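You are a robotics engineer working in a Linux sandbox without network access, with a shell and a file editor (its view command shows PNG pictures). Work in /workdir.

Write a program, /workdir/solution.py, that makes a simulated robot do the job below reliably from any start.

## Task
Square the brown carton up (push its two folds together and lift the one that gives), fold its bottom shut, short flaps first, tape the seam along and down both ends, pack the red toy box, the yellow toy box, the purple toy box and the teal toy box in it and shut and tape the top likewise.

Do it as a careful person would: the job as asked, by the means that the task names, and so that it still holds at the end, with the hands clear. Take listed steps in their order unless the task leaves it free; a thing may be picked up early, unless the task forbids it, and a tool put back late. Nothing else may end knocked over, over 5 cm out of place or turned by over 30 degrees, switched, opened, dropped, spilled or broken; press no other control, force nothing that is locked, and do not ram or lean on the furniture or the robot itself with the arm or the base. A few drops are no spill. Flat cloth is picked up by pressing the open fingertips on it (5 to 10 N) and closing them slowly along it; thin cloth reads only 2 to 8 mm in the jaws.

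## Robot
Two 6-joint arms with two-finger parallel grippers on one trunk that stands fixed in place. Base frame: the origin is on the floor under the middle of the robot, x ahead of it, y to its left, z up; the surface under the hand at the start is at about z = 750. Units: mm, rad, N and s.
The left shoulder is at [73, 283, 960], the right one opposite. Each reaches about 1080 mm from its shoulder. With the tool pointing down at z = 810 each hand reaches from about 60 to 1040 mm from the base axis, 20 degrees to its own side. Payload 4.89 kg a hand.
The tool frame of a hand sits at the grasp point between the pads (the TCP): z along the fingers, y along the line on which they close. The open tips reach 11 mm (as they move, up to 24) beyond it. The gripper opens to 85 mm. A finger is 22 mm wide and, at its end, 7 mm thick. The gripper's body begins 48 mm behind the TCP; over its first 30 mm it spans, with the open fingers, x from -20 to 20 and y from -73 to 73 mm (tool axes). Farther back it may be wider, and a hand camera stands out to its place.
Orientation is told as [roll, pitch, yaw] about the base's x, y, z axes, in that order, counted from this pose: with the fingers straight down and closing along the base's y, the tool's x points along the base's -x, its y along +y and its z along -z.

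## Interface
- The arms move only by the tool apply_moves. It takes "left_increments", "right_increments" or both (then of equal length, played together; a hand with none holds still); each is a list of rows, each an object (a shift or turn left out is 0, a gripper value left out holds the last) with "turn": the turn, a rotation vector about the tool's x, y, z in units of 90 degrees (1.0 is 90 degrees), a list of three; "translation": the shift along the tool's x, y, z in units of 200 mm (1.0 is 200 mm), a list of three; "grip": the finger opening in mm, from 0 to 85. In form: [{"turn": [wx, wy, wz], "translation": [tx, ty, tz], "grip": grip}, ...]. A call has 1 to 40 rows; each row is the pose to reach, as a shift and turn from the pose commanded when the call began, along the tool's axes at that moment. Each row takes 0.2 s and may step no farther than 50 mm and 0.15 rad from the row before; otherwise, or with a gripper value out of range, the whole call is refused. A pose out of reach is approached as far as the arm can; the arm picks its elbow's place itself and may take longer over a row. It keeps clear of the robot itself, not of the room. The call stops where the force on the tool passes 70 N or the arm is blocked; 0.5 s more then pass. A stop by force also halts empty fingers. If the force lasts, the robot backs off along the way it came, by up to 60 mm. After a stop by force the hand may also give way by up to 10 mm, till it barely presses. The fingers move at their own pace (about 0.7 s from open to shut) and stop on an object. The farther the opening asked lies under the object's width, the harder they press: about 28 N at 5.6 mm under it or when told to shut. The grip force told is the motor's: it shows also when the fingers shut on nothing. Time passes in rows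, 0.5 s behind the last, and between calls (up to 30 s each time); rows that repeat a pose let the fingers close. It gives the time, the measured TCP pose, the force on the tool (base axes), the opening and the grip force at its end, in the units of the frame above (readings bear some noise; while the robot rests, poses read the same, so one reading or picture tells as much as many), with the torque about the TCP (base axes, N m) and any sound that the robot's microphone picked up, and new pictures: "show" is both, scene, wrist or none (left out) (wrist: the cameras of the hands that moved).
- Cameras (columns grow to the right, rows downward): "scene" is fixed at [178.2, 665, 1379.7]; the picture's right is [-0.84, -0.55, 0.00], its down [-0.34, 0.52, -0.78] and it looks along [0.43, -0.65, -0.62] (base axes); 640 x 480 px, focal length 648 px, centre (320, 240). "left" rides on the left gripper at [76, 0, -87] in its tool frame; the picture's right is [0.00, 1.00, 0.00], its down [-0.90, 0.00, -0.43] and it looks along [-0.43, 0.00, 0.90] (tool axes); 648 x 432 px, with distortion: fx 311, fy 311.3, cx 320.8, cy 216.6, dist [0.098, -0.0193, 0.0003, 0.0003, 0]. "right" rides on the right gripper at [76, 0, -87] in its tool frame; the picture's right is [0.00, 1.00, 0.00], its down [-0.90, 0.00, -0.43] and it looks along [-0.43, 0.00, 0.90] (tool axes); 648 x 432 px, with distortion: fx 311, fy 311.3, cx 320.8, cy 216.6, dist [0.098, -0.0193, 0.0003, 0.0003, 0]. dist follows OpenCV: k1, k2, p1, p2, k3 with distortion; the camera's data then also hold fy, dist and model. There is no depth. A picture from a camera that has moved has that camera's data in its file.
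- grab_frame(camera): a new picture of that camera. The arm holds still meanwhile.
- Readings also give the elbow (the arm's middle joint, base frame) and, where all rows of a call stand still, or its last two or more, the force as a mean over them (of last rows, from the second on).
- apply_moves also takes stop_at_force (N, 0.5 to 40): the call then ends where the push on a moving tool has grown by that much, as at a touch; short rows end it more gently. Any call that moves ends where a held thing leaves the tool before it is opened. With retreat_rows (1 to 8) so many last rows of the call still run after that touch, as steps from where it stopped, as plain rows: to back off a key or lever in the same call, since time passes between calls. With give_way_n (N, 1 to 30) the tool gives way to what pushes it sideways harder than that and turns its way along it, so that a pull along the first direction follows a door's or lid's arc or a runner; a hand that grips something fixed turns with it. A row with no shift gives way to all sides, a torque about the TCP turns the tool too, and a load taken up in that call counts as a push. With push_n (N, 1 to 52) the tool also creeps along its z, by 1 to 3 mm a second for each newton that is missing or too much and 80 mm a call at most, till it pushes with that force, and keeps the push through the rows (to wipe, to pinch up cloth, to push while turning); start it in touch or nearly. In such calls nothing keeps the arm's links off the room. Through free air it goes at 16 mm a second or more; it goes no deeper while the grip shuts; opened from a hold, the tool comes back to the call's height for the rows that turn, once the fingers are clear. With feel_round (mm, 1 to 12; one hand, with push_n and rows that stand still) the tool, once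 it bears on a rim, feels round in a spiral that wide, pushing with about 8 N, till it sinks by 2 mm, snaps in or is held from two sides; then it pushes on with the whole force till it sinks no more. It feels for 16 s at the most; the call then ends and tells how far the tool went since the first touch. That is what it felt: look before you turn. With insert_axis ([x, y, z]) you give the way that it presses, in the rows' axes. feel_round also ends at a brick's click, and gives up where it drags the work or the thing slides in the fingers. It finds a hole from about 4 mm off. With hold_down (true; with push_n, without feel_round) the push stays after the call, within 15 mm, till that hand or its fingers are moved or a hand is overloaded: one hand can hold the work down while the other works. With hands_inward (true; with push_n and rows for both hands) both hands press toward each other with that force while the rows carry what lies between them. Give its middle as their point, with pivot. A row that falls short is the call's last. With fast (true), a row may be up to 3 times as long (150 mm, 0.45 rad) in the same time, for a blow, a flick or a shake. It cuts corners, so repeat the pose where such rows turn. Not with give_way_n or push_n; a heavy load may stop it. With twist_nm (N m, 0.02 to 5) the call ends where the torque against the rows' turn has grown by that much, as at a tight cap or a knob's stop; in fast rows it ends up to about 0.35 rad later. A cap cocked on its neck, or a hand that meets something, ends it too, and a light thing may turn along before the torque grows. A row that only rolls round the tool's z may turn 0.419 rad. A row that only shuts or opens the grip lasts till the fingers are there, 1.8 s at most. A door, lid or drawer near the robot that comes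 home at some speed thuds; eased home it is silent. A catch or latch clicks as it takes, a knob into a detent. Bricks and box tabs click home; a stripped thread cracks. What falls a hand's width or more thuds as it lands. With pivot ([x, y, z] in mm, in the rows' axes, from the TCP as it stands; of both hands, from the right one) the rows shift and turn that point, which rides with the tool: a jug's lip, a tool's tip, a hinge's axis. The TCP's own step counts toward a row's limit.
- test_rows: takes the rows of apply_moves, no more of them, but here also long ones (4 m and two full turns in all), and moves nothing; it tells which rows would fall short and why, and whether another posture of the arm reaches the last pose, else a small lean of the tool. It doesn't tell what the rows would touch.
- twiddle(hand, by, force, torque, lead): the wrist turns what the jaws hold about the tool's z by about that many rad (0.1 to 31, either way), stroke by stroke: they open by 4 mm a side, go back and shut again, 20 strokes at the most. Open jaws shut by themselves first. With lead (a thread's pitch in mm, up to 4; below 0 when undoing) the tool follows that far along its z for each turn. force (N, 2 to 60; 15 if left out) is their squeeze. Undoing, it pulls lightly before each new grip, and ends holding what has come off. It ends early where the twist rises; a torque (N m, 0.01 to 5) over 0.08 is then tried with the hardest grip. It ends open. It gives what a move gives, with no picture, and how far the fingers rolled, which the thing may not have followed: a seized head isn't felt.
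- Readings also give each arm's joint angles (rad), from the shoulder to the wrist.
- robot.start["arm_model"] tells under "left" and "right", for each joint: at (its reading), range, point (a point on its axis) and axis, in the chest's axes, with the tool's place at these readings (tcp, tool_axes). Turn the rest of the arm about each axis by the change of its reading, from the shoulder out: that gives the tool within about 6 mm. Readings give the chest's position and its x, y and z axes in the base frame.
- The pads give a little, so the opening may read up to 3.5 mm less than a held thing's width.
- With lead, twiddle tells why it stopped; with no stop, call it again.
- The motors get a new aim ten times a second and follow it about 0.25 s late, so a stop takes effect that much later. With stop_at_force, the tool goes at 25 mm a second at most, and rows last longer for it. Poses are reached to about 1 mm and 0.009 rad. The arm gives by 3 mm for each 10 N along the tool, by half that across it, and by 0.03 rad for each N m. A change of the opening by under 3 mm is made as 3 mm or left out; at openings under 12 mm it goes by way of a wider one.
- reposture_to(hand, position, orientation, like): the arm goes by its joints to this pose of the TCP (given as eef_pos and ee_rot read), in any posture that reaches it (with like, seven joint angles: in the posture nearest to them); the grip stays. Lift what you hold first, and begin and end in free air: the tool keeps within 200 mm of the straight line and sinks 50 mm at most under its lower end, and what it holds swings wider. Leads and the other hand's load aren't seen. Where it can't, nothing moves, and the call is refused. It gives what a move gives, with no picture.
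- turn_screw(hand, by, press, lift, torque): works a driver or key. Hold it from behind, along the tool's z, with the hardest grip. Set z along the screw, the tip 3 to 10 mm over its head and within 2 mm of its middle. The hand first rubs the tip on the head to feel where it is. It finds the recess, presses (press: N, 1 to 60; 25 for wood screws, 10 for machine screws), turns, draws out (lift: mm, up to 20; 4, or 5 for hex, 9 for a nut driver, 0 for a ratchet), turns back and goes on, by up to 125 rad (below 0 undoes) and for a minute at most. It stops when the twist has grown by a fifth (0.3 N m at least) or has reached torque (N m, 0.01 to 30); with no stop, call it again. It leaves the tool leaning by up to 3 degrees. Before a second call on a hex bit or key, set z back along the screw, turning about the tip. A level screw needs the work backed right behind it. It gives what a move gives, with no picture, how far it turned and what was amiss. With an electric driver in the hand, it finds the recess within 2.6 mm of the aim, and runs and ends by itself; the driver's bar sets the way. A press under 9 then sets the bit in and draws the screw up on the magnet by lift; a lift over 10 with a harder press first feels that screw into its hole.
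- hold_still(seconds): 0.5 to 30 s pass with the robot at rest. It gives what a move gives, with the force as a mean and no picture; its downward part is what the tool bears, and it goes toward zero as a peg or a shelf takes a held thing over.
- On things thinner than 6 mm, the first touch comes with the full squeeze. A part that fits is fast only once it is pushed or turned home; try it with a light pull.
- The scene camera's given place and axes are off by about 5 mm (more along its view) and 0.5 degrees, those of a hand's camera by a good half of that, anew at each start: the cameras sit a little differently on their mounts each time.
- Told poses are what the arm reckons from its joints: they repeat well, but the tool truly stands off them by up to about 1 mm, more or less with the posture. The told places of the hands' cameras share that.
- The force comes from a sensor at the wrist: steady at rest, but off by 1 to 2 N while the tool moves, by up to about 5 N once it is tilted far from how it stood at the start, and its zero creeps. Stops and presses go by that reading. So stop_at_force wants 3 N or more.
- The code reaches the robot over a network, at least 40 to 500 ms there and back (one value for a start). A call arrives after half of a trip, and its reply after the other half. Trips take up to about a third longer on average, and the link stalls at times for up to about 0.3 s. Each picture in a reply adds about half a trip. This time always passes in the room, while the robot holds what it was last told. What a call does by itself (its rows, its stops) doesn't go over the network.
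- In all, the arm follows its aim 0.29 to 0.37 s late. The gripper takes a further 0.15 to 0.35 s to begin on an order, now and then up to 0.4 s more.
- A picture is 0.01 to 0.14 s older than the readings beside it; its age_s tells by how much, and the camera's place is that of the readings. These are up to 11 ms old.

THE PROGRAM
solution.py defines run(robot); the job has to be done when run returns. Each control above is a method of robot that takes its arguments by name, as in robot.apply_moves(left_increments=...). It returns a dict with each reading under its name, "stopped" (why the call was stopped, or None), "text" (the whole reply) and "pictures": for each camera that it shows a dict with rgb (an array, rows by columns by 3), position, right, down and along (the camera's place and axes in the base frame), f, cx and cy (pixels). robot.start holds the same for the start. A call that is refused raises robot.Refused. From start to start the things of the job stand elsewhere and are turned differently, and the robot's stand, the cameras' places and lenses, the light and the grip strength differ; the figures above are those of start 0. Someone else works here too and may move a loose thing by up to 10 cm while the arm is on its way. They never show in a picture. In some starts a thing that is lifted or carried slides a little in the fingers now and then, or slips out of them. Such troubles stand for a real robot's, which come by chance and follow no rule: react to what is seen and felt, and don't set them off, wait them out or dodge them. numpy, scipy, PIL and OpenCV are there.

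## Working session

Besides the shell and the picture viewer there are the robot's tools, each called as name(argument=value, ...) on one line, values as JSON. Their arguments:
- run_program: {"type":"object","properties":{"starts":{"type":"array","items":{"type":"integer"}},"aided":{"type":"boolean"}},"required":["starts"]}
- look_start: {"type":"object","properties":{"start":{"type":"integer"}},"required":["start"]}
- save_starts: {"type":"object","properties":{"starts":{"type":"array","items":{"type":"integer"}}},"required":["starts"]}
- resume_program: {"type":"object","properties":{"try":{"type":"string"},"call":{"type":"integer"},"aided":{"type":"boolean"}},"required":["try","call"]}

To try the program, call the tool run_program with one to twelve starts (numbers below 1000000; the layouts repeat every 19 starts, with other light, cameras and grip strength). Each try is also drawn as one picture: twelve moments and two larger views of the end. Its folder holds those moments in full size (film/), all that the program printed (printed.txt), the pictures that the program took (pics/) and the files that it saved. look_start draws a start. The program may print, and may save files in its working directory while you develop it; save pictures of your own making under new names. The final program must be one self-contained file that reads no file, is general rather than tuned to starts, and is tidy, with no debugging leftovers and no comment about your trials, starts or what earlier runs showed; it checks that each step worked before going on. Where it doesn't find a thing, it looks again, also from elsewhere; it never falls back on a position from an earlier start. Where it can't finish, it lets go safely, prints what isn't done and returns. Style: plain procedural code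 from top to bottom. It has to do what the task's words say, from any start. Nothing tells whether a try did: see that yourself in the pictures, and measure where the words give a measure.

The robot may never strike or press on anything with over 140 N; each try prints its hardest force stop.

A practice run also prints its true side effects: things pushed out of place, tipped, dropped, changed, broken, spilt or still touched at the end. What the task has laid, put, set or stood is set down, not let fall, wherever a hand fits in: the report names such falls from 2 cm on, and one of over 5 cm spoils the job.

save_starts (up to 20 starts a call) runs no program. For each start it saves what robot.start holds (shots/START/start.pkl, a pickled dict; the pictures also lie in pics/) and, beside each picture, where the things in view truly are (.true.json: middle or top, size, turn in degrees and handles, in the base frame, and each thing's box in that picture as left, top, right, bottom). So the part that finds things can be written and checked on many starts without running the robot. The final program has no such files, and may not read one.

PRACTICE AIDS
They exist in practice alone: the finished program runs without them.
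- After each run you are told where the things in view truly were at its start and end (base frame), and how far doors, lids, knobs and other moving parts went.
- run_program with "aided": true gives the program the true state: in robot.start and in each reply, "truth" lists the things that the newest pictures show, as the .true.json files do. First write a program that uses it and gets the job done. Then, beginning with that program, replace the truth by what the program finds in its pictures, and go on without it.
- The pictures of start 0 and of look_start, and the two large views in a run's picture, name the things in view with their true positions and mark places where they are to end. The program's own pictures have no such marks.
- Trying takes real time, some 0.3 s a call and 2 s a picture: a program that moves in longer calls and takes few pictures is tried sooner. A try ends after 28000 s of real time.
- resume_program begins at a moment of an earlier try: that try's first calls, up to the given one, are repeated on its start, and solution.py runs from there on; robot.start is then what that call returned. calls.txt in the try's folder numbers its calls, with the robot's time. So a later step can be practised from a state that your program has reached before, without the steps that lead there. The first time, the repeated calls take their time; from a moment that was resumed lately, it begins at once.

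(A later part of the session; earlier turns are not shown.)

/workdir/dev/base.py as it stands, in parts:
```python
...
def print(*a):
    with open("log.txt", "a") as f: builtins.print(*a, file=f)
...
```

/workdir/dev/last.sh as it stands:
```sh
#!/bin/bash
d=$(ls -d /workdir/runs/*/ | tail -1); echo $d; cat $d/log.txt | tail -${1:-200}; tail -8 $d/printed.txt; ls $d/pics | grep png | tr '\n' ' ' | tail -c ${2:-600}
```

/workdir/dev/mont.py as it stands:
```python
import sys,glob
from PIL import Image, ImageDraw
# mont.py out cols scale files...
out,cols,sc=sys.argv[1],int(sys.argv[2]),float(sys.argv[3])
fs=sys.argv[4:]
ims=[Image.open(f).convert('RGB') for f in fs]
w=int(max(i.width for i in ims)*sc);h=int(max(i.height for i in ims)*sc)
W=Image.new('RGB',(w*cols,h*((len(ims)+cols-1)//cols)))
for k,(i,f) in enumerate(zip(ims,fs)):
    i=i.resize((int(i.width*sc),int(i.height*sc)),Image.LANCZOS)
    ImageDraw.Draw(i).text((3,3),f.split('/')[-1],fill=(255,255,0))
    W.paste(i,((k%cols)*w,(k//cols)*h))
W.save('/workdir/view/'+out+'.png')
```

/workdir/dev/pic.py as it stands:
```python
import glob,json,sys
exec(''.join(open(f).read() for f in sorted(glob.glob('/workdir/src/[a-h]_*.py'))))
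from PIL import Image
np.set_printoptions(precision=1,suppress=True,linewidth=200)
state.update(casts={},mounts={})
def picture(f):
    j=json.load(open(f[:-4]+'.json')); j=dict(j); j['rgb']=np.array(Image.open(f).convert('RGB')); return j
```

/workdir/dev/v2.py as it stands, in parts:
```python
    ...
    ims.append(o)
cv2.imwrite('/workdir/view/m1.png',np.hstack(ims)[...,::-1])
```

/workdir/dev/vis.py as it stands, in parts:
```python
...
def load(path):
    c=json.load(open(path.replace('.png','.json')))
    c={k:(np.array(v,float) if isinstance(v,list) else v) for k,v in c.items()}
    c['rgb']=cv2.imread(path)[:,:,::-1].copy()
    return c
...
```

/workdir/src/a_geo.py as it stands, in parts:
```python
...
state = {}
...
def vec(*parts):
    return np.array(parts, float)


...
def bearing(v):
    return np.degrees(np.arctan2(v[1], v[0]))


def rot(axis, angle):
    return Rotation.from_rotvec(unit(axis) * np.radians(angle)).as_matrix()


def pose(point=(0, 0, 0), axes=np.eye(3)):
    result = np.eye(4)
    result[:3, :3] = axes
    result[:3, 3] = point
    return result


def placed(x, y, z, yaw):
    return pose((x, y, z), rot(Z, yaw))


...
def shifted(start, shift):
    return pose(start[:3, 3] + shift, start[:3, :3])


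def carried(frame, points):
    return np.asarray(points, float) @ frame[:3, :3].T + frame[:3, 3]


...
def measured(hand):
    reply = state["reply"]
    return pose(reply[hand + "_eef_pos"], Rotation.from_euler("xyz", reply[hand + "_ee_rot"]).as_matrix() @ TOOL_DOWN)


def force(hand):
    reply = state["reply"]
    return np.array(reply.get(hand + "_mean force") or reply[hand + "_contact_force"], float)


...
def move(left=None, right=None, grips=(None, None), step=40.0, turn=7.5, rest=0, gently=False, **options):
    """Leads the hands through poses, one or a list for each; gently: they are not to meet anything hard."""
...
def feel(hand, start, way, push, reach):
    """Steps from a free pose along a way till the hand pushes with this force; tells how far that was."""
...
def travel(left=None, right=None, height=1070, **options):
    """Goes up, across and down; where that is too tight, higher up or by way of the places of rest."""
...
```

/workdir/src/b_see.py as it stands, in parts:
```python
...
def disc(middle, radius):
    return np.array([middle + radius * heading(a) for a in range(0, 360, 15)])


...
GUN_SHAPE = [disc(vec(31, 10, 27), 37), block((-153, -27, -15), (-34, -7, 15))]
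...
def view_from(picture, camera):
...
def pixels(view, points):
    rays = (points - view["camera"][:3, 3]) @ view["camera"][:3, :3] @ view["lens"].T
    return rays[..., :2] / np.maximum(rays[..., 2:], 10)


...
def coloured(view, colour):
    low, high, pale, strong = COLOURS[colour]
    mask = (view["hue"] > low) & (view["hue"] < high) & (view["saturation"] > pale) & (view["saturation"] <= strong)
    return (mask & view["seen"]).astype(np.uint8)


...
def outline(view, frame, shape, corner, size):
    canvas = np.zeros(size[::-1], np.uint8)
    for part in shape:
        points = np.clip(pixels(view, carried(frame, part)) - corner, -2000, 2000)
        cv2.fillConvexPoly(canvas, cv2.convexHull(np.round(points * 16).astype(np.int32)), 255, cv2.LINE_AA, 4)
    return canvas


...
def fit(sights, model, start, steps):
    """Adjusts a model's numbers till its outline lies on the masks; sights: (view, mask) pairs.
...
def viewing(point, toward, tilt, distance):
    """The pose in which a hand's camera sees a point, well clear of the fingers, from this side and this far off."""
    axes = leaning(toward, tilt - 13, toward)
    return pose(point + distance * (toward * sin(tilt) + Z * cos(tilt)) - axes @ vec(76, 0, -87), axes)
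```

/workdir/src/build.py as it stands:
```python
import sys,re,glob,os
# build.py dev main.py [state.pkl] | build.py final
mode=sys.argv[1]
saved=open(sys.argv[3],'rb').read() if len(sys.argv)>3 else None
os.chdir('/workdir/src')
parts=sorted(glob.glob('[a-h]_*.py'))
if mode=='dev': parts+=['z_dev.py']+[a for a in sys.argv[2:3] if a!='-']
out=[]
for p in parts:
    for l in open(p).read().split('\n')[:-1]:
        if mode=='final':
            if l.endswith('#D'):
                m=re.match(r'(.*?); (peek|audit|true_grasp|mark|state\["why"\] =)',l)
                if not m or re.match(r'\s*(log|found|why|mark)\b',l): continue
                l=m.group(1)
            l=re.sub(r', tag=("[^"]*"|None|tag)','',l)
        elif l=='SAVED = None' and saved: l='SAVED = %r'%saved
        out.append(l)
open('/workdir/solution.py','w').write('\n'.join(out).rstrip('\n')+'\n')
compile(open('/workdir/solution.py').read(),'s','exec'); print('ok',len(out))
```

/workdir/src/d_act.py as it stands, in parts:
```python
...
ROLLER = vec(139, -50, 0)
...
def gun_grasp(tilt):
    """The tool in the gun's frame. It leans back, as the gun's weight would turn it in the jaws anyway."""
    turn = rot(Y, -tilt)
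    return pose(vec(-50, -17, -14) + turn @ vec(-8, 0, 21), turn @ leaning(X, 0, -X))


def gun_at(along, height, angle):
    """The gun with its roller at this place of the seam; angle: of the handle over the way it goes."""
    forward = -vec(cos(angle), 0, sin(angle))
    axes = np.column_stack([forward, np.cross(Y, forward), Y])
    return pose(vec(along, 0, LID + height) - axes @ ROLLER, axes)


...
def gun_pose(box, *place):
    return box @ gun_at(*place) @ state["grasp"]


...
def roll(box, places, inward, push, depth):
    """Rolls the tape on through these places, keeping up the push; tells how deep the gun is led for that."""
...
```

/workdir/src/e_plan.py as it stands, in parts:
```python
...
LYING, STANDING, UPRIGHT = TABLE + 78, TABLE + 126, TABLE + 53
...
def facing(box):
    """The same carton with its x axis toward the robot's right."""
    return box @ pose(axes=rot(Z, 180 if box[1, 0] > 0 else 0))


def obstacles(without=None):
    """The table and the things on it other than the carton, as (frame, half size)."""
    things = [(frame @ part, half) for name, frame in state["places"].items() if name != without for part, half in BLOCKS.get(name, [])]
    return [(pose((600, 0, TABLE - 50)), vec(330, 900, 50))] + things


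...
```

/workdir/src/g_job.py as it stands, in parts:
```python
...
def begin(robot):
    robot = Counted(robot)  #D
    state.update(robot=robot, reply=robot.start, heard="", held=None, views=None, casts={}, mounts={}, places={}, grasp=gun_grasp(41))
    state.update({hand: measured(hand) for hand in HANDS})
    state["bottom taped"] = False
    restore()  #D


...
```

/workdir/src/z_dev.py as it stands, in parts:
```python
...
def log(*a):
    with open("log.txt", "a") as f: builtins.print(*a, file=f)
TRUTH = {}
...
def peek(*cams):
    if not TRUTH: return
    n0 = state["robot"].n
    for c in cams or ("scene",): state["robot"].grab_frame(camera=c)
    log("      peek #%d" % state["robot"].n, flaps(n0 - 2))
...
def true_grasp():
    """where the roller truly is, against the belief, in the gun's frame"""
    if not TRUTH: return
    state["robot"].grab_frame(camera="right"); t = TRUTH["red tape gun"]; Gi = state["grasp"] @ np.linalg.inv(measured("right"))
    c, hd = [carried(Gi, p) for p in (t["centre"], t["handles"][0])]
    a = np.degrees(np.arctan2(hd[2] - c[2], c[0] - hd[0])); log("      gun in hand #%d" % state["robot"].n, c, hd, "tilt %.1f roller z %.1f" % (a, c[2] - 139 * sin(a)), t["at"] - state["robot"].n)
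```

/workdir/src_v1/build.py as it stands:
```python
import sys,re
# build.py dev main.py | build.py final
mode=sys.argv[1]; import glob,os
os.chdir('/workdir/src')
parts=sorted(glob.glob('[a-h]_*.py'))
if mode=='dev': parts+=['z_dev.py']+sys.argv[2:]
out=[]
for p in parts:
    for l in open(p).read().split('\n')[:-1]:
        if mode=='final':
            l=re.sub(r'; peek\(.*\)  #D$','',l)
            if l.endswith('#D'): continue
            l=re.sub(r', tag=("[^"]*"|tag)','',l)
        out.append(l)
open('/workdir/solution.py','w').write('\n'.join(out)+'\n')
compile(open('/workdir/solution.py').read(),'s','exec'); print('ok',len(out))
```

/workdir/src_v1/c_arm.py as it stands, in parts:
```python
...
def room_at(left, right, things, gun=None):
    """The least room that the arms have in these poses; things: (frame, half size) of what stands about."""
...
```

```bash
cd /workdir/src; cat > t2.py <<'E'
def run(robot):
    begin(robot)
    box = measured("right") @ np.linalg.inv(state["grasp"]) @ np.linalg.inv(gun_at(-137, -64, 88))
    box = placed(*box[:2, 3], STANDING, bearing(box[:3, 0])); true_grasp()
    depth = feel("right", gun_pose(box, -137, -74, 88), box[:3, 0], 4.5, 36) - 14
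    for push, h in zip(np.arange(4.5, 8.6, 0.5), np.arange(-68, 0, 7)):
        depth = roll(box, [(-123, h, 88), (-123, h + 3.5, 88)], X, push, depth)
    true_grasp()
    move(right=gun_pose(box, -140, 30, 88), step=10, tag="off"); peek("left")
E
python3 build.py dev t2.py
```

```text
ok 1279
```

resume_program(try="058_start0", call=144, aided=true)

```text
start 0: the program ran to its end; ended at 338 s after 27 calls; force stops 0; side effects: toy carton back bottom is still touched; toy carton front bottom is still touched; carton gun is still touched; picture: runs/059_start0/film.png
truly, at the start (base frame, mm): brown carton middle [521.0, -210.0, 752.0], turned -95.0 degrees; red toy box middle [406.0, 64.0, 770.0], turned 171.0 degrees; brown carton inside top [477.0, -206.0, 828.0], turned -95.0 degrees; yellow toy box middle [465.0, 261.0, 770.0], turned -133.0 degrees; purple toy box middle [653.0, 79.0, 770.0], turned 80.0 degrees; teal toy box middle [538.0, 65.0, 770.0], turned 9.0 degrees; brown carton back top flap middle [596.0, -368.0, 761.0], turned to 0.0 degrees (shut 90.0, open 0.0); brown carton front top flap middle [610.0, -218.0, 752.0], turned to 0.0 degrees (shut 90.0, open 0.0); brown carton left top flap middle [609.0, -183.0, 758.0], turned to 0.0 degrees (shut 90.0, open 0.0); brown carton back wall middle [507.0, -359.0, 761.0], turned to 178.0 degrees (shut 90.0, open 0.0); brown carton left wall middle [525.0, -175.0, 758.0], turned to 2.0 degrees (shut 90.0, open 0.0); brown carton back bottom flap middle [419.0, -351.0, 761.0], turned to 0.0 degrees (shut 90.0, open 0.0); brown carton front bottom flap middle [433.0, -202.0, 752.0], turned to 0.0 degrees (shut 90.0, open 0.0); brown carton left bottom flap middle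 [440.0, -167.0, 758.0], turned to 0.0 degrees (shut 90.0, open 0.0); leaflet middle [856.0, -169.0, 883.0], turned -85.0 degrees; red tape gun middle [516.0, -571.0, 779.0], turned 10.0 degrees
truly, at the end (base frame, mm): brown carton middle [528.0, -270.0, 876.0], turned -30.0 degrees; red toy box middle [406.0, 64.0, 770.0], turned 171.0 degrees; brown carton inside top [566.0, -203.0, 921.0], turned -30.0 degrees; yellow toy box middle [465.0, 261.0, 770.0], turned -133.0 degrees; purple toy box middle [653.0, 79.0, 770.0], turned 80.0 degrees; teal toy box middle [538.0, 65.0, 770.0], turned 9.0 degrees; brown carton left bottom flap middle [502.0, -166.0, 923.0], turned to 89.9 degrees (shut 90.0, open 0.0); brown carton front bottom flap middle [547.0, -237.0, 927.0], turned to 90.2 degrees (shut 90.0, open 0.0); brown carton back bottom flap middle [585.0, -169.0, 927.0], turned to 90.2 degrees (shut 90.0, open 0.0); brown carton left wall middle [469.0, -147.0, 876.0], turned to 90.4 degrees (shut 90.0, open 0.0); red tape gun middle [730.0, -286.0, 1105.0], turned 22.0 degrees; brown carton back wall middle [604.0, -136.0, 876.0], turned to 89.6 degrees (shut 90.0, open 0.0); brown carton left top flap middle [469.0, -147.0, 791.0], turned to 0.0 degrees (shut 90.0, open 0.0); brown carton back top flap middle [604.0, -136.0, 788.0], turned to 0.4 degrees (shut 90.0, open 0.0); brown carton right wall middle [663.0, -259.0, 876.0], turned to 90.4 degrees (shut 90.0, open 0.0); leaflet middle [856.0, -169.0, 883.0], turned -85.0 degrees
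truly, parts that move: brown carton back top flap turns from 90 (shut) to 0 (open) degrees: 0 at the start, -0.2 to 1.3 on the way, 0.4 at the end; brown carton front top flap turns from 90 (shut) to 0 (open) degrees: 0 at the start, 0 to 1.5 on the way, 1.1 at the end; brown carton left top flap turns from 90 (shut) to 0 (open) degrees: 0 at the start, 0 to 0 on the way, 0 at the end; brown carton back wall turns from 90 (shut) to 0 (open) degrees: 178 at the start, 45 to 178 on the way, 89.6 at the end; brown carton left wall turns from 90 (shut) to 0 (open) degrees: 2 at the start, 2 to 135 on the way, 90.4 at the end; brown carton back bottom flap turns from 90 (shut) to 0 (open) degrees: 0 at the start, 0 to 90.2 on the way, 90.2 at the end; brown carton front bottom flap turns from 90 (shut) to 0 (open) degrees: 0 at the start, 0 to 90.2 on the way, 90.2 at the end; brown carton left bottom flap turns from 90 (shut) to 0 (open) degrees: 0 at the start, 0 to 90.7 on the way, 89.9 at the end
```

```bash
cd /workdir; dev/last.sh 60 | cut -c1-150
```

```text
/workdir/runs/059_start0/
      gun in hand #1 [-6.1  0.7 -7.2] [-99.7 -17.1  -1.4] tilt 3.6 roller z -15.8 0
#2 t309 free | R 709,-278,1064 F1,-0,-4 w22
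      felt 3.9 at 16.5
      [-123, -68, 88] d 2.5 F [-3.6  0.4 -0.4] w22.0
      [-123.0, -64.0, 88.0] d 3.2 F [-4.   0.4 -0.5] w22.0
      [-123, -61, 88] d 3.6 F [-3.9  0.1 -0.4] w22.0
      [-123.0, -58.0, 88.0] d 4.5 F [-4.6  0.2 -0.9] w22.0
      [-123, -54, 88] d 4.8 F [-4.6  0.2 -1. ] w22.0
      [-123.0, -50.0, 88.0] d 5.5 F [-4.8  0.4 -0.7] w22.0
#13 t322 None | R 692,-269,1092 e1/2.2 F6,-3,-5 w22 TXT heard: rip
      [-123, -47, 88] d 6.1 F [-5.4  0.4 -0.7] w22.0
      [-123.0, -44.0, 88.0] d 6.6 F [-5.3  0.1 -0.7] w22.0
#15 t325 None | R 692,-268,1099 e2/2.2 F6,-3,-5 w22 TXT heard: rip
      [-123, -40, 88] d 7.1 F [-5.4  0.3 -0.6] w22.0
      [-123.0, -36.0, 88.0] d 8.0 F [-5.6  0.2 -0.3] w22.0
      [-123, -33, 88] d 8.7 F [-5.6  0.4 -0.8] w22.0
      [-123.0, -30.0, 88.0] d 9.8 F [-6.4  0.2 -0.9] w22.4
      [-123, -26, 88] d 10.3 F [-6.4  0.3 -0.8] w22.4
      [-123.0, -22.0, 88.0] d 11.2 F [-6.8  0.2 -1. ] w22.4
#21 t332 None | R 688,-266,1120 e2/2.7 F7,-4,-5 w22 TXT heard: rip
      [-123, -19, 88] d 11.8 F [-6.7 -0.  -0.8] w22.4
      [-123.0, -16.0, 88.0] d 12.8 F [-7.   0.2 -0.9] w22.4
      [-123, -12, 88] d 13.6 F [-7.   0.2 -1.1] w22.9
      [-123.0, -8.0, 88.0] d 14.8 F [-7.3  0.3 -0.9] w22.9
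      gun in hand #25 [-7.   2.8 -6.1] [-99.1 -17.7  -1.4] tilt 3.0 roller z -13.3 0
#26 t338 off | R 712,-279,1168 F1,-0,-4 w22
      peek #27 bB=90 fB=90 lB=89 bW=89 lW=90 rW=90
177_right.png 203_right.png 205_left.png 
```

```bash
cd /workdir/src; cat > t2.py <<'E'
def run(robot):
    begin(robot)
    box = measured("right") @ np.linalg.inv(state["grasp"]) @ np.linalg.inv(gun_at(-137, -64, 88))
    box = placed(*box[:2, 3], STANDING, bearing(box[:3, 0])); true_grasp()
    move(right=[gun_pose(box, -137, 26, 88), gun_pose(box, -100, 26, 88)], step=15)
    slid = feel("right", gun_pose(box, -100, 26, 88), -Z, 10, 28) - 12
    state["grasp"] = shifted(state["grasp"], slid * X)
    move(left=shifted(state["left"], 18 * Z), step=15); move(left=shifted(state["left"], box[:3, :3] @ vec(0, -150, 30)), step=15)
    depth = roll(box, [(-90, 14, 83), (-80, 14, 80), (-70, 14, 77), (-60, 14, 77)], -Z, 7, -2)
    for along in range(-54, 100, 6):
        push = np.interp(along, (-54, 100), (7.0, 1.5))
        move(right=gun_pose(box, along, 14 - depth, 77), step=8, rest=4, tag=None)
        felt = (force("right") - state["free force"])[2]
        log(along, "%.1f %.1f" % (push, felt))
        depth += 0.4 * (push - felt)
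    move(right=gun_pose(box, 110, 100, 77), rest=6, tag="free"); log(force("right") - state["free force"])
    move(right=gun_pose(box, 200, 160, 60), rest=6, tag="free")
    move(right=gun_pose(box, 0, 260, 88), rest=6, tag="free")
    travel(box @ viewing(50 * Z, -Y, 45, 300)); r = state["robot"].grab_frame(camera="left")
    pickle.dump((box, r["pictures"]["left"]), open("lid.pkl", "wb"))
E
python3 build.py dev t2.py
```

```text
ok 1290
```

resume_program(try="058_start0", call=144, aided=true)

```text
start 0: the program ran to its end; ended at 390 s after 51 calls; force stops 0; side effects: carton gun is still touched; picture: runs/060_start0/film.png
truly, at the start (base frame, mm): brown carton middle [521.0, -210.0, 752.0], turned -95.0 degrees; red toy box middle [406.0, 64.0, 770.0], turned 171.0 degrees; brown carton inside top [477.0, -206.0, 828.0], turned -95.0 degrees; yellow toy box middle [465.0, 261.0, 770.0], turned -133.0 degrees; purple toy box middle [653.0, 79.0, 770.0], turned 80.0 degrees; teal toy box middle [538.0, 65.0, 770.0], turned 9.0 degrees; brown carton back top flap middle [596.0, -368.0, 761.0], turned to 0.0 degrees (shut 90.0, open 0.0); brown carton front top flap middle [610.0, -218.0, 752.0], turned to 0.0 degrees (shut 90.0, open 0.0); brown carton left top flap middle [609.0, -183.0, 758.0], turned to 0.0 degrees (shut 90.0, open 0.0); brown carton back wall middle [507.0, -359.0, 761.0], turned to 178.0 degrees (shut 90.0, open 0.0); brown carton left wall middle [525.0, -175.0, 758.0], turned to 2.0 degrees (shut 90.0, open 0.0); brown carton back bottom flap middle [419.0, -351.0, 761.0], turned to 0.0 degrees (shut 90.0, open 0.0); brown carton front bottom flap middle [433.0, -202.0, 752.0], turned to 0.0 degrees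 (shut 90.0, open 0.0); brown carton left bottom flap middle [440.0, -167.0, 758.0], turned to 0.0 degrees (shut 90.0, open 0.0); leaflet middle [856.0, -169.0, 883.0], turned -85.0 degrees; red tape gun middle [516.0, -571.0, 779.0], turned 10.0 degrees
truly, at the end (base frame, mm): brown carton middle [528.0, -270.0, 876.0], turned -30.0 degrees; red toy box middle [406.0, 64.0, 770.0], turned 171.0 degrees; brown carton inside top [566.0, -204.0, 921.0], turned -30.0 degrees; yellow toy box middle [465.0, 261.0, 770.0], turned -133.0 degrees; purple toy box middle [653.0, 79.0, 770.0], turned 80.0 degrees; teal toy box middle [538.0, 65.0, 770.0], turned 9.0 degrees; red tape gun middle [609.0, -218.0, 1323.0], turned 26.0 degrees; brown carton back bottom flap middle [586.0, -169.0, 936.0], turned to 77.2 degrees (shut 90.0, open 0.0); brown carton left bottom flap middle [502.0, -167.0, 924.0], turned to 88.9 degrees (shut 90.0, open 0.0); brown carton front bottom flap middle [546.0, -238.0, 936.0], turned to 77.2 degrees (shut 90.0, open 0.0); brown carton right bottom flap middle [630.0, -241.0, 924.0], turned to 88.9 degrees (shut 90.0, open 0.0); brown carton back wall middle [605.0, -137.0, 876.0], turned to 90.0 degrees (shut 90.0, open 0.0); brown carton left wall middle [469.0, -147.0, 876.0], turned to 90.0 degrees (shut 90.0, open 0.0); brown carton right wall middle [663.0, -260.0, 876.0], turned to 90.0 degrees (shut 90.0, open 0.0); brown carton back top flap middle [605.0, -137.0, 788.0], turned to 0.1 degrees (shut 90.0, open 0.0); brown carton left top flap middle [469.0, -147.0, 792.0], turned to 0.0 degrees (shut 90.0, open 0.0)
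truly, parts that move: brown carton back top flap turns from 90 (shut) to 0 (open) degrees: 0 at the start, 0 to 1.1 on the way, 0.1 at the end; brown carton front top flap turns from 90 (shut) to 0 (open) degrees: 0 at the start, 0 to 0 on the way, 0 at the end; brown carton left top flap turns from 90 (shut) to 0 (open) degrees: 0 at the start, 0 to 0 on the way, 0 at the end; brown carton back wall turns from 90 (shut) to 0 (open) degrees: 178 at the start, 90 to 178 on the way, 90 at the end; brown carton left wall turns from 90 (shut) to 0 (open) degrees: 2 at the start, 2 to 90 on the way, 90 at the end; brown carton back bottom flap turns from 90 (shut) to 0 (open) degrees: 0 at the start, 0 to 90.3 on the way, 77.2 at the end; brown carton front bottom flap turns from 90 (shut) to 0 (open) degrees: 0 at the start, 0 to 90.3 on the way, 77.2 at the end; brown carton left bottom flap turns from 90 (shut) to 0 (open) degrees: 0 at the start, 0 to 90 on the way, 88.9 at the end
```

```bash
cd /workdir; dev/last.sh 100 | cut -c1-150 | sed 's/None | R.*TXT//' | tr '\n' ';'; cat > dev/lid.py <<'E'
from pic import *
import pickle
box,p=pickle.load(open(sorted(glob.glob('/workdir/runs/*/lid.pkl'))[-1],'rb'))
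v=view_from(p,'left'); img=cv2.undistort(p['rgb'],v['lens'],np.array(p['dist']))
A,B=np.meshgrid(np.arange(-140,140,1/4),np.arange(90,-90,-1/4)); uv=pixels(v,carried(box,np.stack([A,B,0*A+53],-1))).astype(np.float32)
o=cv2.remap(img,uv[...,0],uv[...,1],cv2.INTER_CUBIC)
for x in range(-120,121,20): cv2.line(o,((x+140)*4,0),((x+140)*4,100),(0,160,0),1); cv2.putText(o,str(x),((x+140)*4,12),0,.4,(255,255,0))
cv2.imwrite('/workdir/view/m1.png',o[...,::-1])
E
cd dev; python3 lid.py
```

```text
/workdir/runs/060_start0/;      gun in hand #1 [-6.1  0.7 -7.2] [-99.7 -17.1  -1.4] tilt 3.6 roller z -15.8 0;#2 t310  | R 676,-260,1164 F1,-0,-4 w22;#3 t311 free | R 676,-260,1165 F1,-1,-4 w22;      felt 11.7 at 22.5;#14 t325  | L 508,-172,951 F-2,1,0 w85 STOP row 2 (left hand): the held thing left the tool; [sync];#15 t326  | L 508,-172,960 F-2,0,1 w85;#16 t329  | L 581,-41,990 F-1,0,1 w85;      [-90, 14, 83] d -2.0 F [-1.3 -0.4 11.7] w22.0;      [-80, 14, 80] d -3.6 F [-1.1 -0.8  9.1] w22.0;      [-70, 14, 77] d -4.4 F [-1.  -0.2  7.1] w22.0;      [-60, 14, 77] d -4.4 F [-0.6 -0.3  7.6] w22.0;-54 7.0 7.1;-48 6.8 6.6;-42 6.6 6.7;-36 6.4 7.7;-30 6.1 7.5;-24 5.9 4.9;-18 5.7 7.4;-12 5.5 4.8;-6 5.3 5.2;0 5.1 6.9;6 4.9 4.8;12 4.6 5.0;18 4.4 4.9;24 4.2 4.8;30 4.0 4.7;36 3.8 4.7;42 3.6 4.9;48 3.4 4.3;54 3.1 5.2;#40 t368  heard: rip;60 2.9 4.4;66 2.7 2.8;72 2.5 3.7;#43 t373  heard: rip;78 2.3 4.2;84 2.1 1.2;90 1.9 3.2;96 1.6 1.1;#47 t381 free | R 461,-139,1228 F1,-1,-4 w22;[-0.7 -0.9 -0.1];#48 t383 free | R 331,-67,1275 e2/0.1 F0,-2,-4 w22 TXT heard: snap;#49 t387 free | R 590,-211,1386 e3/0.3 F1,-1,-4 w22;#50 t390  | L 615,-113,1104 F-2,0,0 w85;178_right.png 232_left.png ;
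```

View /workdir/view/m1.png

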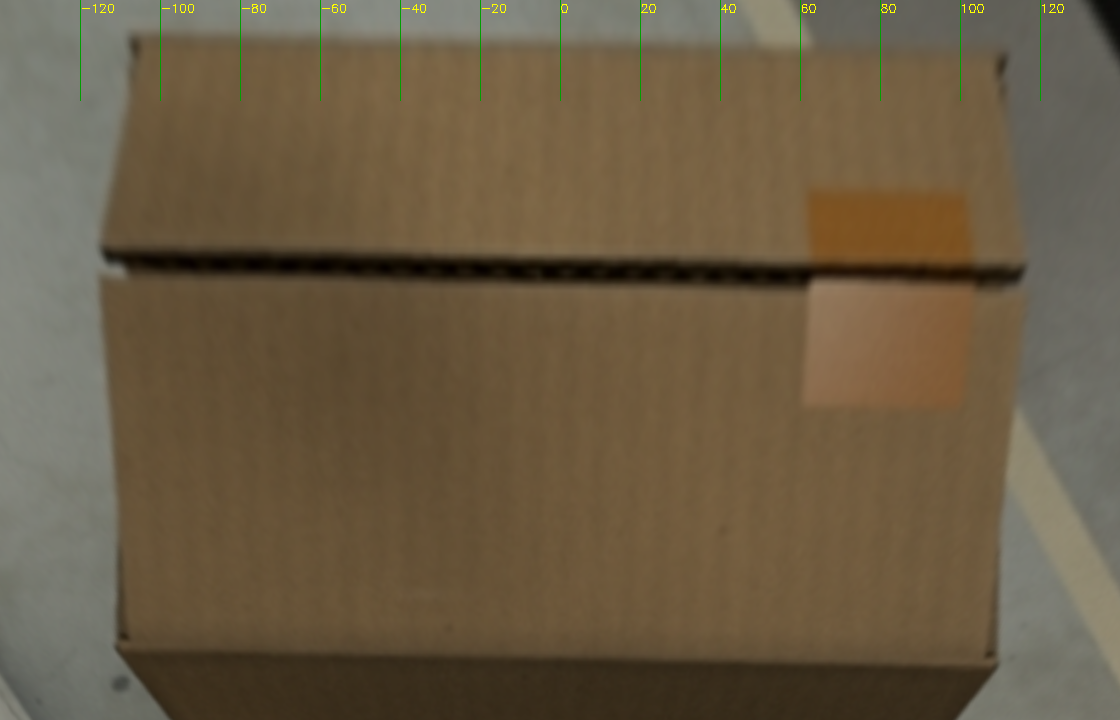

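```bash
cd /workdir/src; cat > t2.py <<'E'
def run(robot):
    begin(robot)
    box = placed(568.2, -205, STANDING, 150)
    state["held"] = {"hand": "right", "name": "gun", "width": 20}
    move(right=gun_pose(box, 0, 110, 88), step=25, turn=6); true_grasp()
    out = []
    G = box @ gun_at(0, 110, 88)
    for swing, tilt, d in ((0, 70, 300), (-30, 70, 300), (30, 60, 280), (0, 80, 260)):
        P = viewing(carried(G, vec(60, -10, 0)), rot(Z, swing) @ facing(box)[:3, 0] * -1, tilt, d)
        log(room_at(P, state["right"], obstacles(), G), state["why"])
        if room_at(P, state["right"], obstacles(), G) < 0: continue
        travel(P); r = state["robot"].grab_frame(camera="left")
        out.append((measured("right"), r["pictures"]["left"], TRUTH["red tape gun"]))
    pickle.dump(out, open("gun.pkl", "wb"))
E
python3 build.py dev t2.py; cat ../dev/gun.py | head -30
```

```text
ok 1284
ROLLER = V(139, -50, 0)
def gun_lying():
    t = S["truth"]["red tape gun"]; return pose(t["centre"], rot(UP, t["yaw"]))
def gun_grasp(u, alpha, dz=4):
    """tool pose in the gun's frame"""
    z = V(sn(alpha), 0, -cs(alpha)); return pose(V(u, -17, dz), frame(z, x=V(-1, 0, -0.01)))
def gun_at(P, s, psi):
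    u = -(cs(psi) * s + sn(psi) * UP); w = np.cross(UP, s); R = np.column_stack([u, np.cross(w, u), w])
    return pose(P - R @ ROLLER, R)
def gun_report(H):
    t = S["truth"]["red tape gun"]; G = measured("right") @ np.linalg.inv(H); Gi = np.linalg.inv(G)
    f = lambda p: (Gi @ np.r_[p, 1])[:3]
    print("      gun centre in expected frame", f(t["centre"]), "handle", f(t["handles"][0]), "M", np.round(S["last"]["right_moment"], 2).tolist(), "gf", S["last"]["right_gripper_force"], "" if t["at"] >= S["n"] - 2 else "?")
def grasp(alpha, side=1, u=-58, dz=0):
    H = pose(V(u, -17, 4), frame(-UP, x=V(side, 0, 0))); return shifted(about(H, V(u + 8, -17, -17), V(0, 1, 0), -alpha), dz * UP)
def refit(H):
    t = S["truth"]["red tape gun"]; G = measured("right") @ np.linalg.inv(H); Gi = np.linalg.inv(G)
    c, hd = [(Gi @ np.r_[p, 1])[:3] for p in (t["centre"], t["handles"][0])]
    a = np.degrees(np.arctan2(hd[2] - c[2], c[0] - hd[0]))
    print("refit", c, a)
    return np.linalg.inv(pose(V(c[0], 0, c[2]), rot([0, 1, 0], a))) @ H
```

resume_program(try="058_start0", call=136, aided=true)

```text
start 0: the program ran to its end; ended at 308 s after 10 calls; force stops 0; side effects: carton gun is still touched; picture: runs/061_start0/film.png
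truly, at the start (base frame, mm): brown carton middle [521.0, -210.0, 752.0], turned -95.0 degrees; red toy box middle [406.0, 64.0, 770.0], turned 171.0 degrees; brown carton inside top [477.0, -206.0, 828.0], turned -95.0 degrees; yellow toy box middle [465.0, 261.0, 770.0], turned -133.0 degrees; purple toy box middle [653.0, 79.0, 770.0], turned 80.0 degrees; teal toy box middle [538.0, 65.0, 770.0], turned 9.0 degrees; brown carton back top flap middle [596.0, -368.0, 761.0], turned to 0.0 degrees (shut 90.0, open 0.0); brown carton front top flap middle [610.0, -218.0, 752.0], turned to 0.0 degrees (shut 90.0, open 0.0); brown carton left top flap middle [609.0, -183.0, 758.0], turned to 0.0 degrees (shut 90.0, open 0.0); brown carton back wall middle [507.0, -359.0, 761.0], turned to 178.0 degrees (shut 90.0, open 0.0); brown carton left wall middle [525.0, -175.0, 758.0], turned to 2.0 degrees (shut 90.0, open 0.0); brown carton back bottom flap middle [419.0, -351.0, 761.0], turned to 0.0 degrees (shut 90.0, open 0.0); brown carton front bottom flap middle [433.0, -202.0, 752.0], turned to 0.0 degrees (shut 90.0, open 0.0); brown carton left bottom flap middle [440.0, -167.0, 758.0], turned to 0.0 degrees (shut 90.0, open 0.0); leaflet middle [856.0, -169.0, 883.0], turned -85.0 degrees; red tape gun middle [516.0, -571.0, 779.0], turned 10.0 degrees
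truly, at the end (base frame, mm): brown carton middle [528.0, -269.0, 876.0], turned -30.0 degrees; red toy box middle [406.0, 64.0, 770.0], turned 171.0 degrees; yellow toy box middle [465.0, 261.0, 770.0], turned -133.0 degrees; purple toy box middle [653.0, 79.0, 770.0], turned 80.0 degrees; teal toy box middle [538.0, 65.0, 770.0], turned 9.0 degrees; red tape gun middle [610.0, -221.0, 1185.0], turned 26.0 degrees; brown carton back bottom flap middle [594.0, -156.0, 958.0], turned to 35.8 degrees (shut 90.0, open 0.0); brown carton front bottom flap middle [541.0, -247.0, 955.0], turned to 43.0 degrees (shut 90.0, open 0.0); brown carton left bottom flap middle [503.0, -166.0, 925.0], turned to 86.7 degrees (shut 90.0, open 0.0); brown carton left wall middle [470.0, -147.0, 876.0], turned to 89.5 degrees (shut 90.0, open 0.0); brown carton right bottom flap middle [631.0, -240.0, 926.0], turned to 86.0 degrees (shut 90.0, open 0.0); brown carton back wall middle [606.0, -137.0, 876.0], turned to 90.5 degrees (shut 90.0, open 0.0); brown carton left top flap middle [470.0, -147.0, 792.0], turned to 0.0 degrees (shut 90.0, open 0.0); brown carton back top flap middle [605.0, -137.0, 788.0], turned to 0.6 degrees (shut 90.0, open 0.0)
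truly, parts that move: brown carton back top flap turns from 90 (shut) to 0 (open) degrees: 0 at the start, -0.2 to 1.3 on the way, 0.6 at the end; brown carton front top flap turns from 90 (shut) to 0 (open) degrees: 0 at the start, 0 to 1.5 on the way, 0.9 at the end; brown carton left top flap turns from 90 (shut) to 0 (open) degrees: 0 at the start, 0 to 0 on the way, 0 at the end; brown carton back wall turns from 90 (shut) to 0 (open) degrees: 178 at the start, 45 to 178 on the way, 90.5 at the end; brown carton left wall turns from 90 (shut) to 0 (open) degrees: 2 at the start, 2 to 135 on the way, 89.5 at the end; brown carton back bottom flap turns from 90 (shut) to 0 (open) degrees: 0 at the start, 0 to 87.3 on the way, 35.8 at the end; brown carton front bottom flap turns from 90 (shut) to 0 (open) degrees: 0 at the start, 0 to 88.1 on the way, 43 at the end; brown carton left bottom flap turns from 90 (shut) to 0 (open) degrees: 0 at the start, 0 to 90.7 on the way, 86.7 at the end
```

```bash
cd /workdir; dev/last.sh 100 | cut -c1-150; python3 dev/mont.py m1 2 1 runs/061*/pics/*left.png
```

```text
/workdir/runs/061_start0/
#1 t297  | R 590,-214,1248 e2/0.8 F1,-1,-4 w22
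      gun in hand #2 [-6.2  0.4 -6.7] [-99.2 -17.   -1. ] tilt 3.5 roller z -15.3 0
79.53115467598519 arms
#3 t300  | L 456,-138,1239 F-1,2,2 w85
98.08184789074068 arms
#5 t302  | L 517,-78,1239 F-3,1,1 w85
22.194763728721895 arms
#7 t305  | L 473,-223,1256 F0,2,0 w85
77.62090433563829 arms
#9 t308  | L 474,-149,1201 F-1,2,1 w85
170_right.png 172_left.png 174_left.png 176_left.png 178_left.png 
```

View /workdir/view/m1.png

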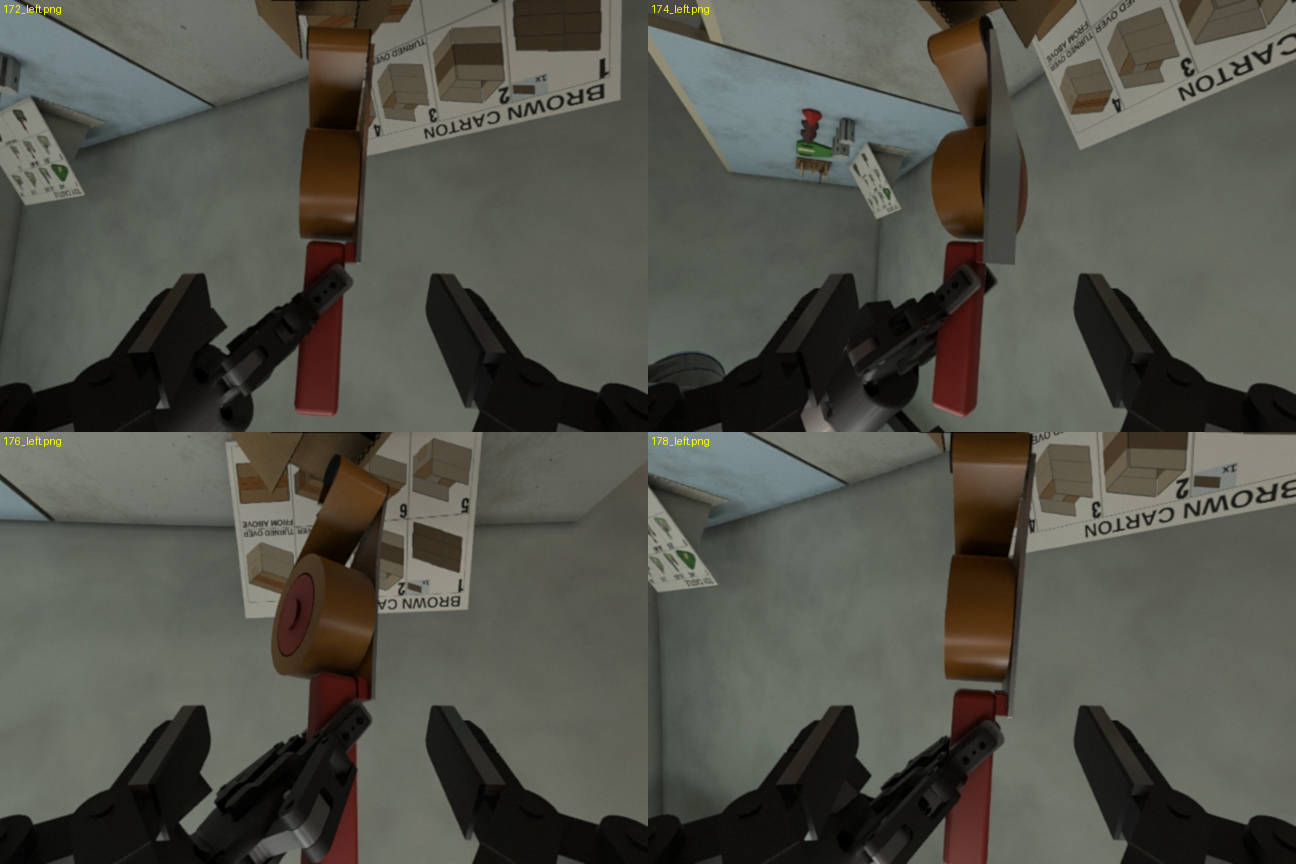

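```bash
cd /workdir/dev; cat > g2.py <<'E'
from pic import *
import pickle
D=pickle.load(open(sorted(glob.glob('/workdir/runs/*/gun.pkl'))[-1],'rb'))
state['mounts']={'left':vec(1.3,-1.4,-.3)}
view_from(picture('/workdir/runs/058_start0/pics/003_left.png'),'left')
def drum(m,r): return np.vstack([disc(vec(*m,z),r) for z in (-24,24)])
ims=[]
for T,p,t in D:
    v=view_from(p,'left'); img=cv2.undistort(p['rgb'],v['lens'],np.array(p['dist']))
    mask=coloured(v,'red')|coloured(v,'tape')
    def model(n,r=52,c=(31,10),b=(60,-33)):
        grasp=pose(vec(n[1],0,n[2]))@gun_grasp(n[0])
        return T@np.linalg.inv(grasp),[drum(c,r),np.vstack([drum((139,-50),12),drum(b,1)]),GUN_SHAPE[1]]
    q,n=fit([(v,mask)],model,vec(41,0,0),(3,3,2))
    G=model(n)[0]; print('%.2f'%q,n,carried(np.linalg.inv(G),t['centre']),carried(np.linalg.inv(G),t['handles'][0]),carried(gun_grasp(41)@np.linalg.inv(T)@G,ROLLER))
    q,n2=fit([(v,mask)],lambda m:model(m[:3],m[3],(31,10),m[4:6]),np.r_[n,52,60,-33],(1,1,1,3,5,5)); print('   ',q,n2)
    o=outline(v,*model(n),(0,0),(648,432)); img[cv2.Canny(o,50,100)>0]=(0,255,0)
    ims.append(np.hstack([img[:,150:500],np.dstack([mask*255]*3)[:,150:500]]))
cv2.imwrite('/workdir/view/m1.png',np.vstack([np.hstack(ims[:2]),np.hstack(ims[2:])])[...,::-1])
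E
python3 g2.py
```

```text
0.67 [44.5 -1.6  4.2] [-8.5  0.6 -0.2] [-101.5  -16.5    0.2] [140.9 -50.  -15.8]
    0.6852547217396178 [ 44.4   0.8   4.1  48.9  17.8 273.4]
0.51 [44.1  0.5  2.4] [-6.5  0.5 -2.1] [-99.4 -17.1  -1.9] [138.9 -50.  -12.5]
    0.606324340005802 [ 44.4   3.1   2.6  -0.2  -9.2 -29.9]
0.54 [44.7  5.6  5.3] [-1.4  0.5  1. ] [-94.3 -17.1   0.3] [133.6 -50.  -17.1]
    0.5938308090136682 [45.9 -0.6  6.2 45.7 97.2 13.2]
0.65 [44.3 -1.   4.1] [-7.9  0.6 -0.2] [-100.8  -17.    -0.3] [140.2 -50.  -15.2]
    0.6818078788703024 [ 44.3  -0.5   4.2  50.8  62.8 210.4]
```

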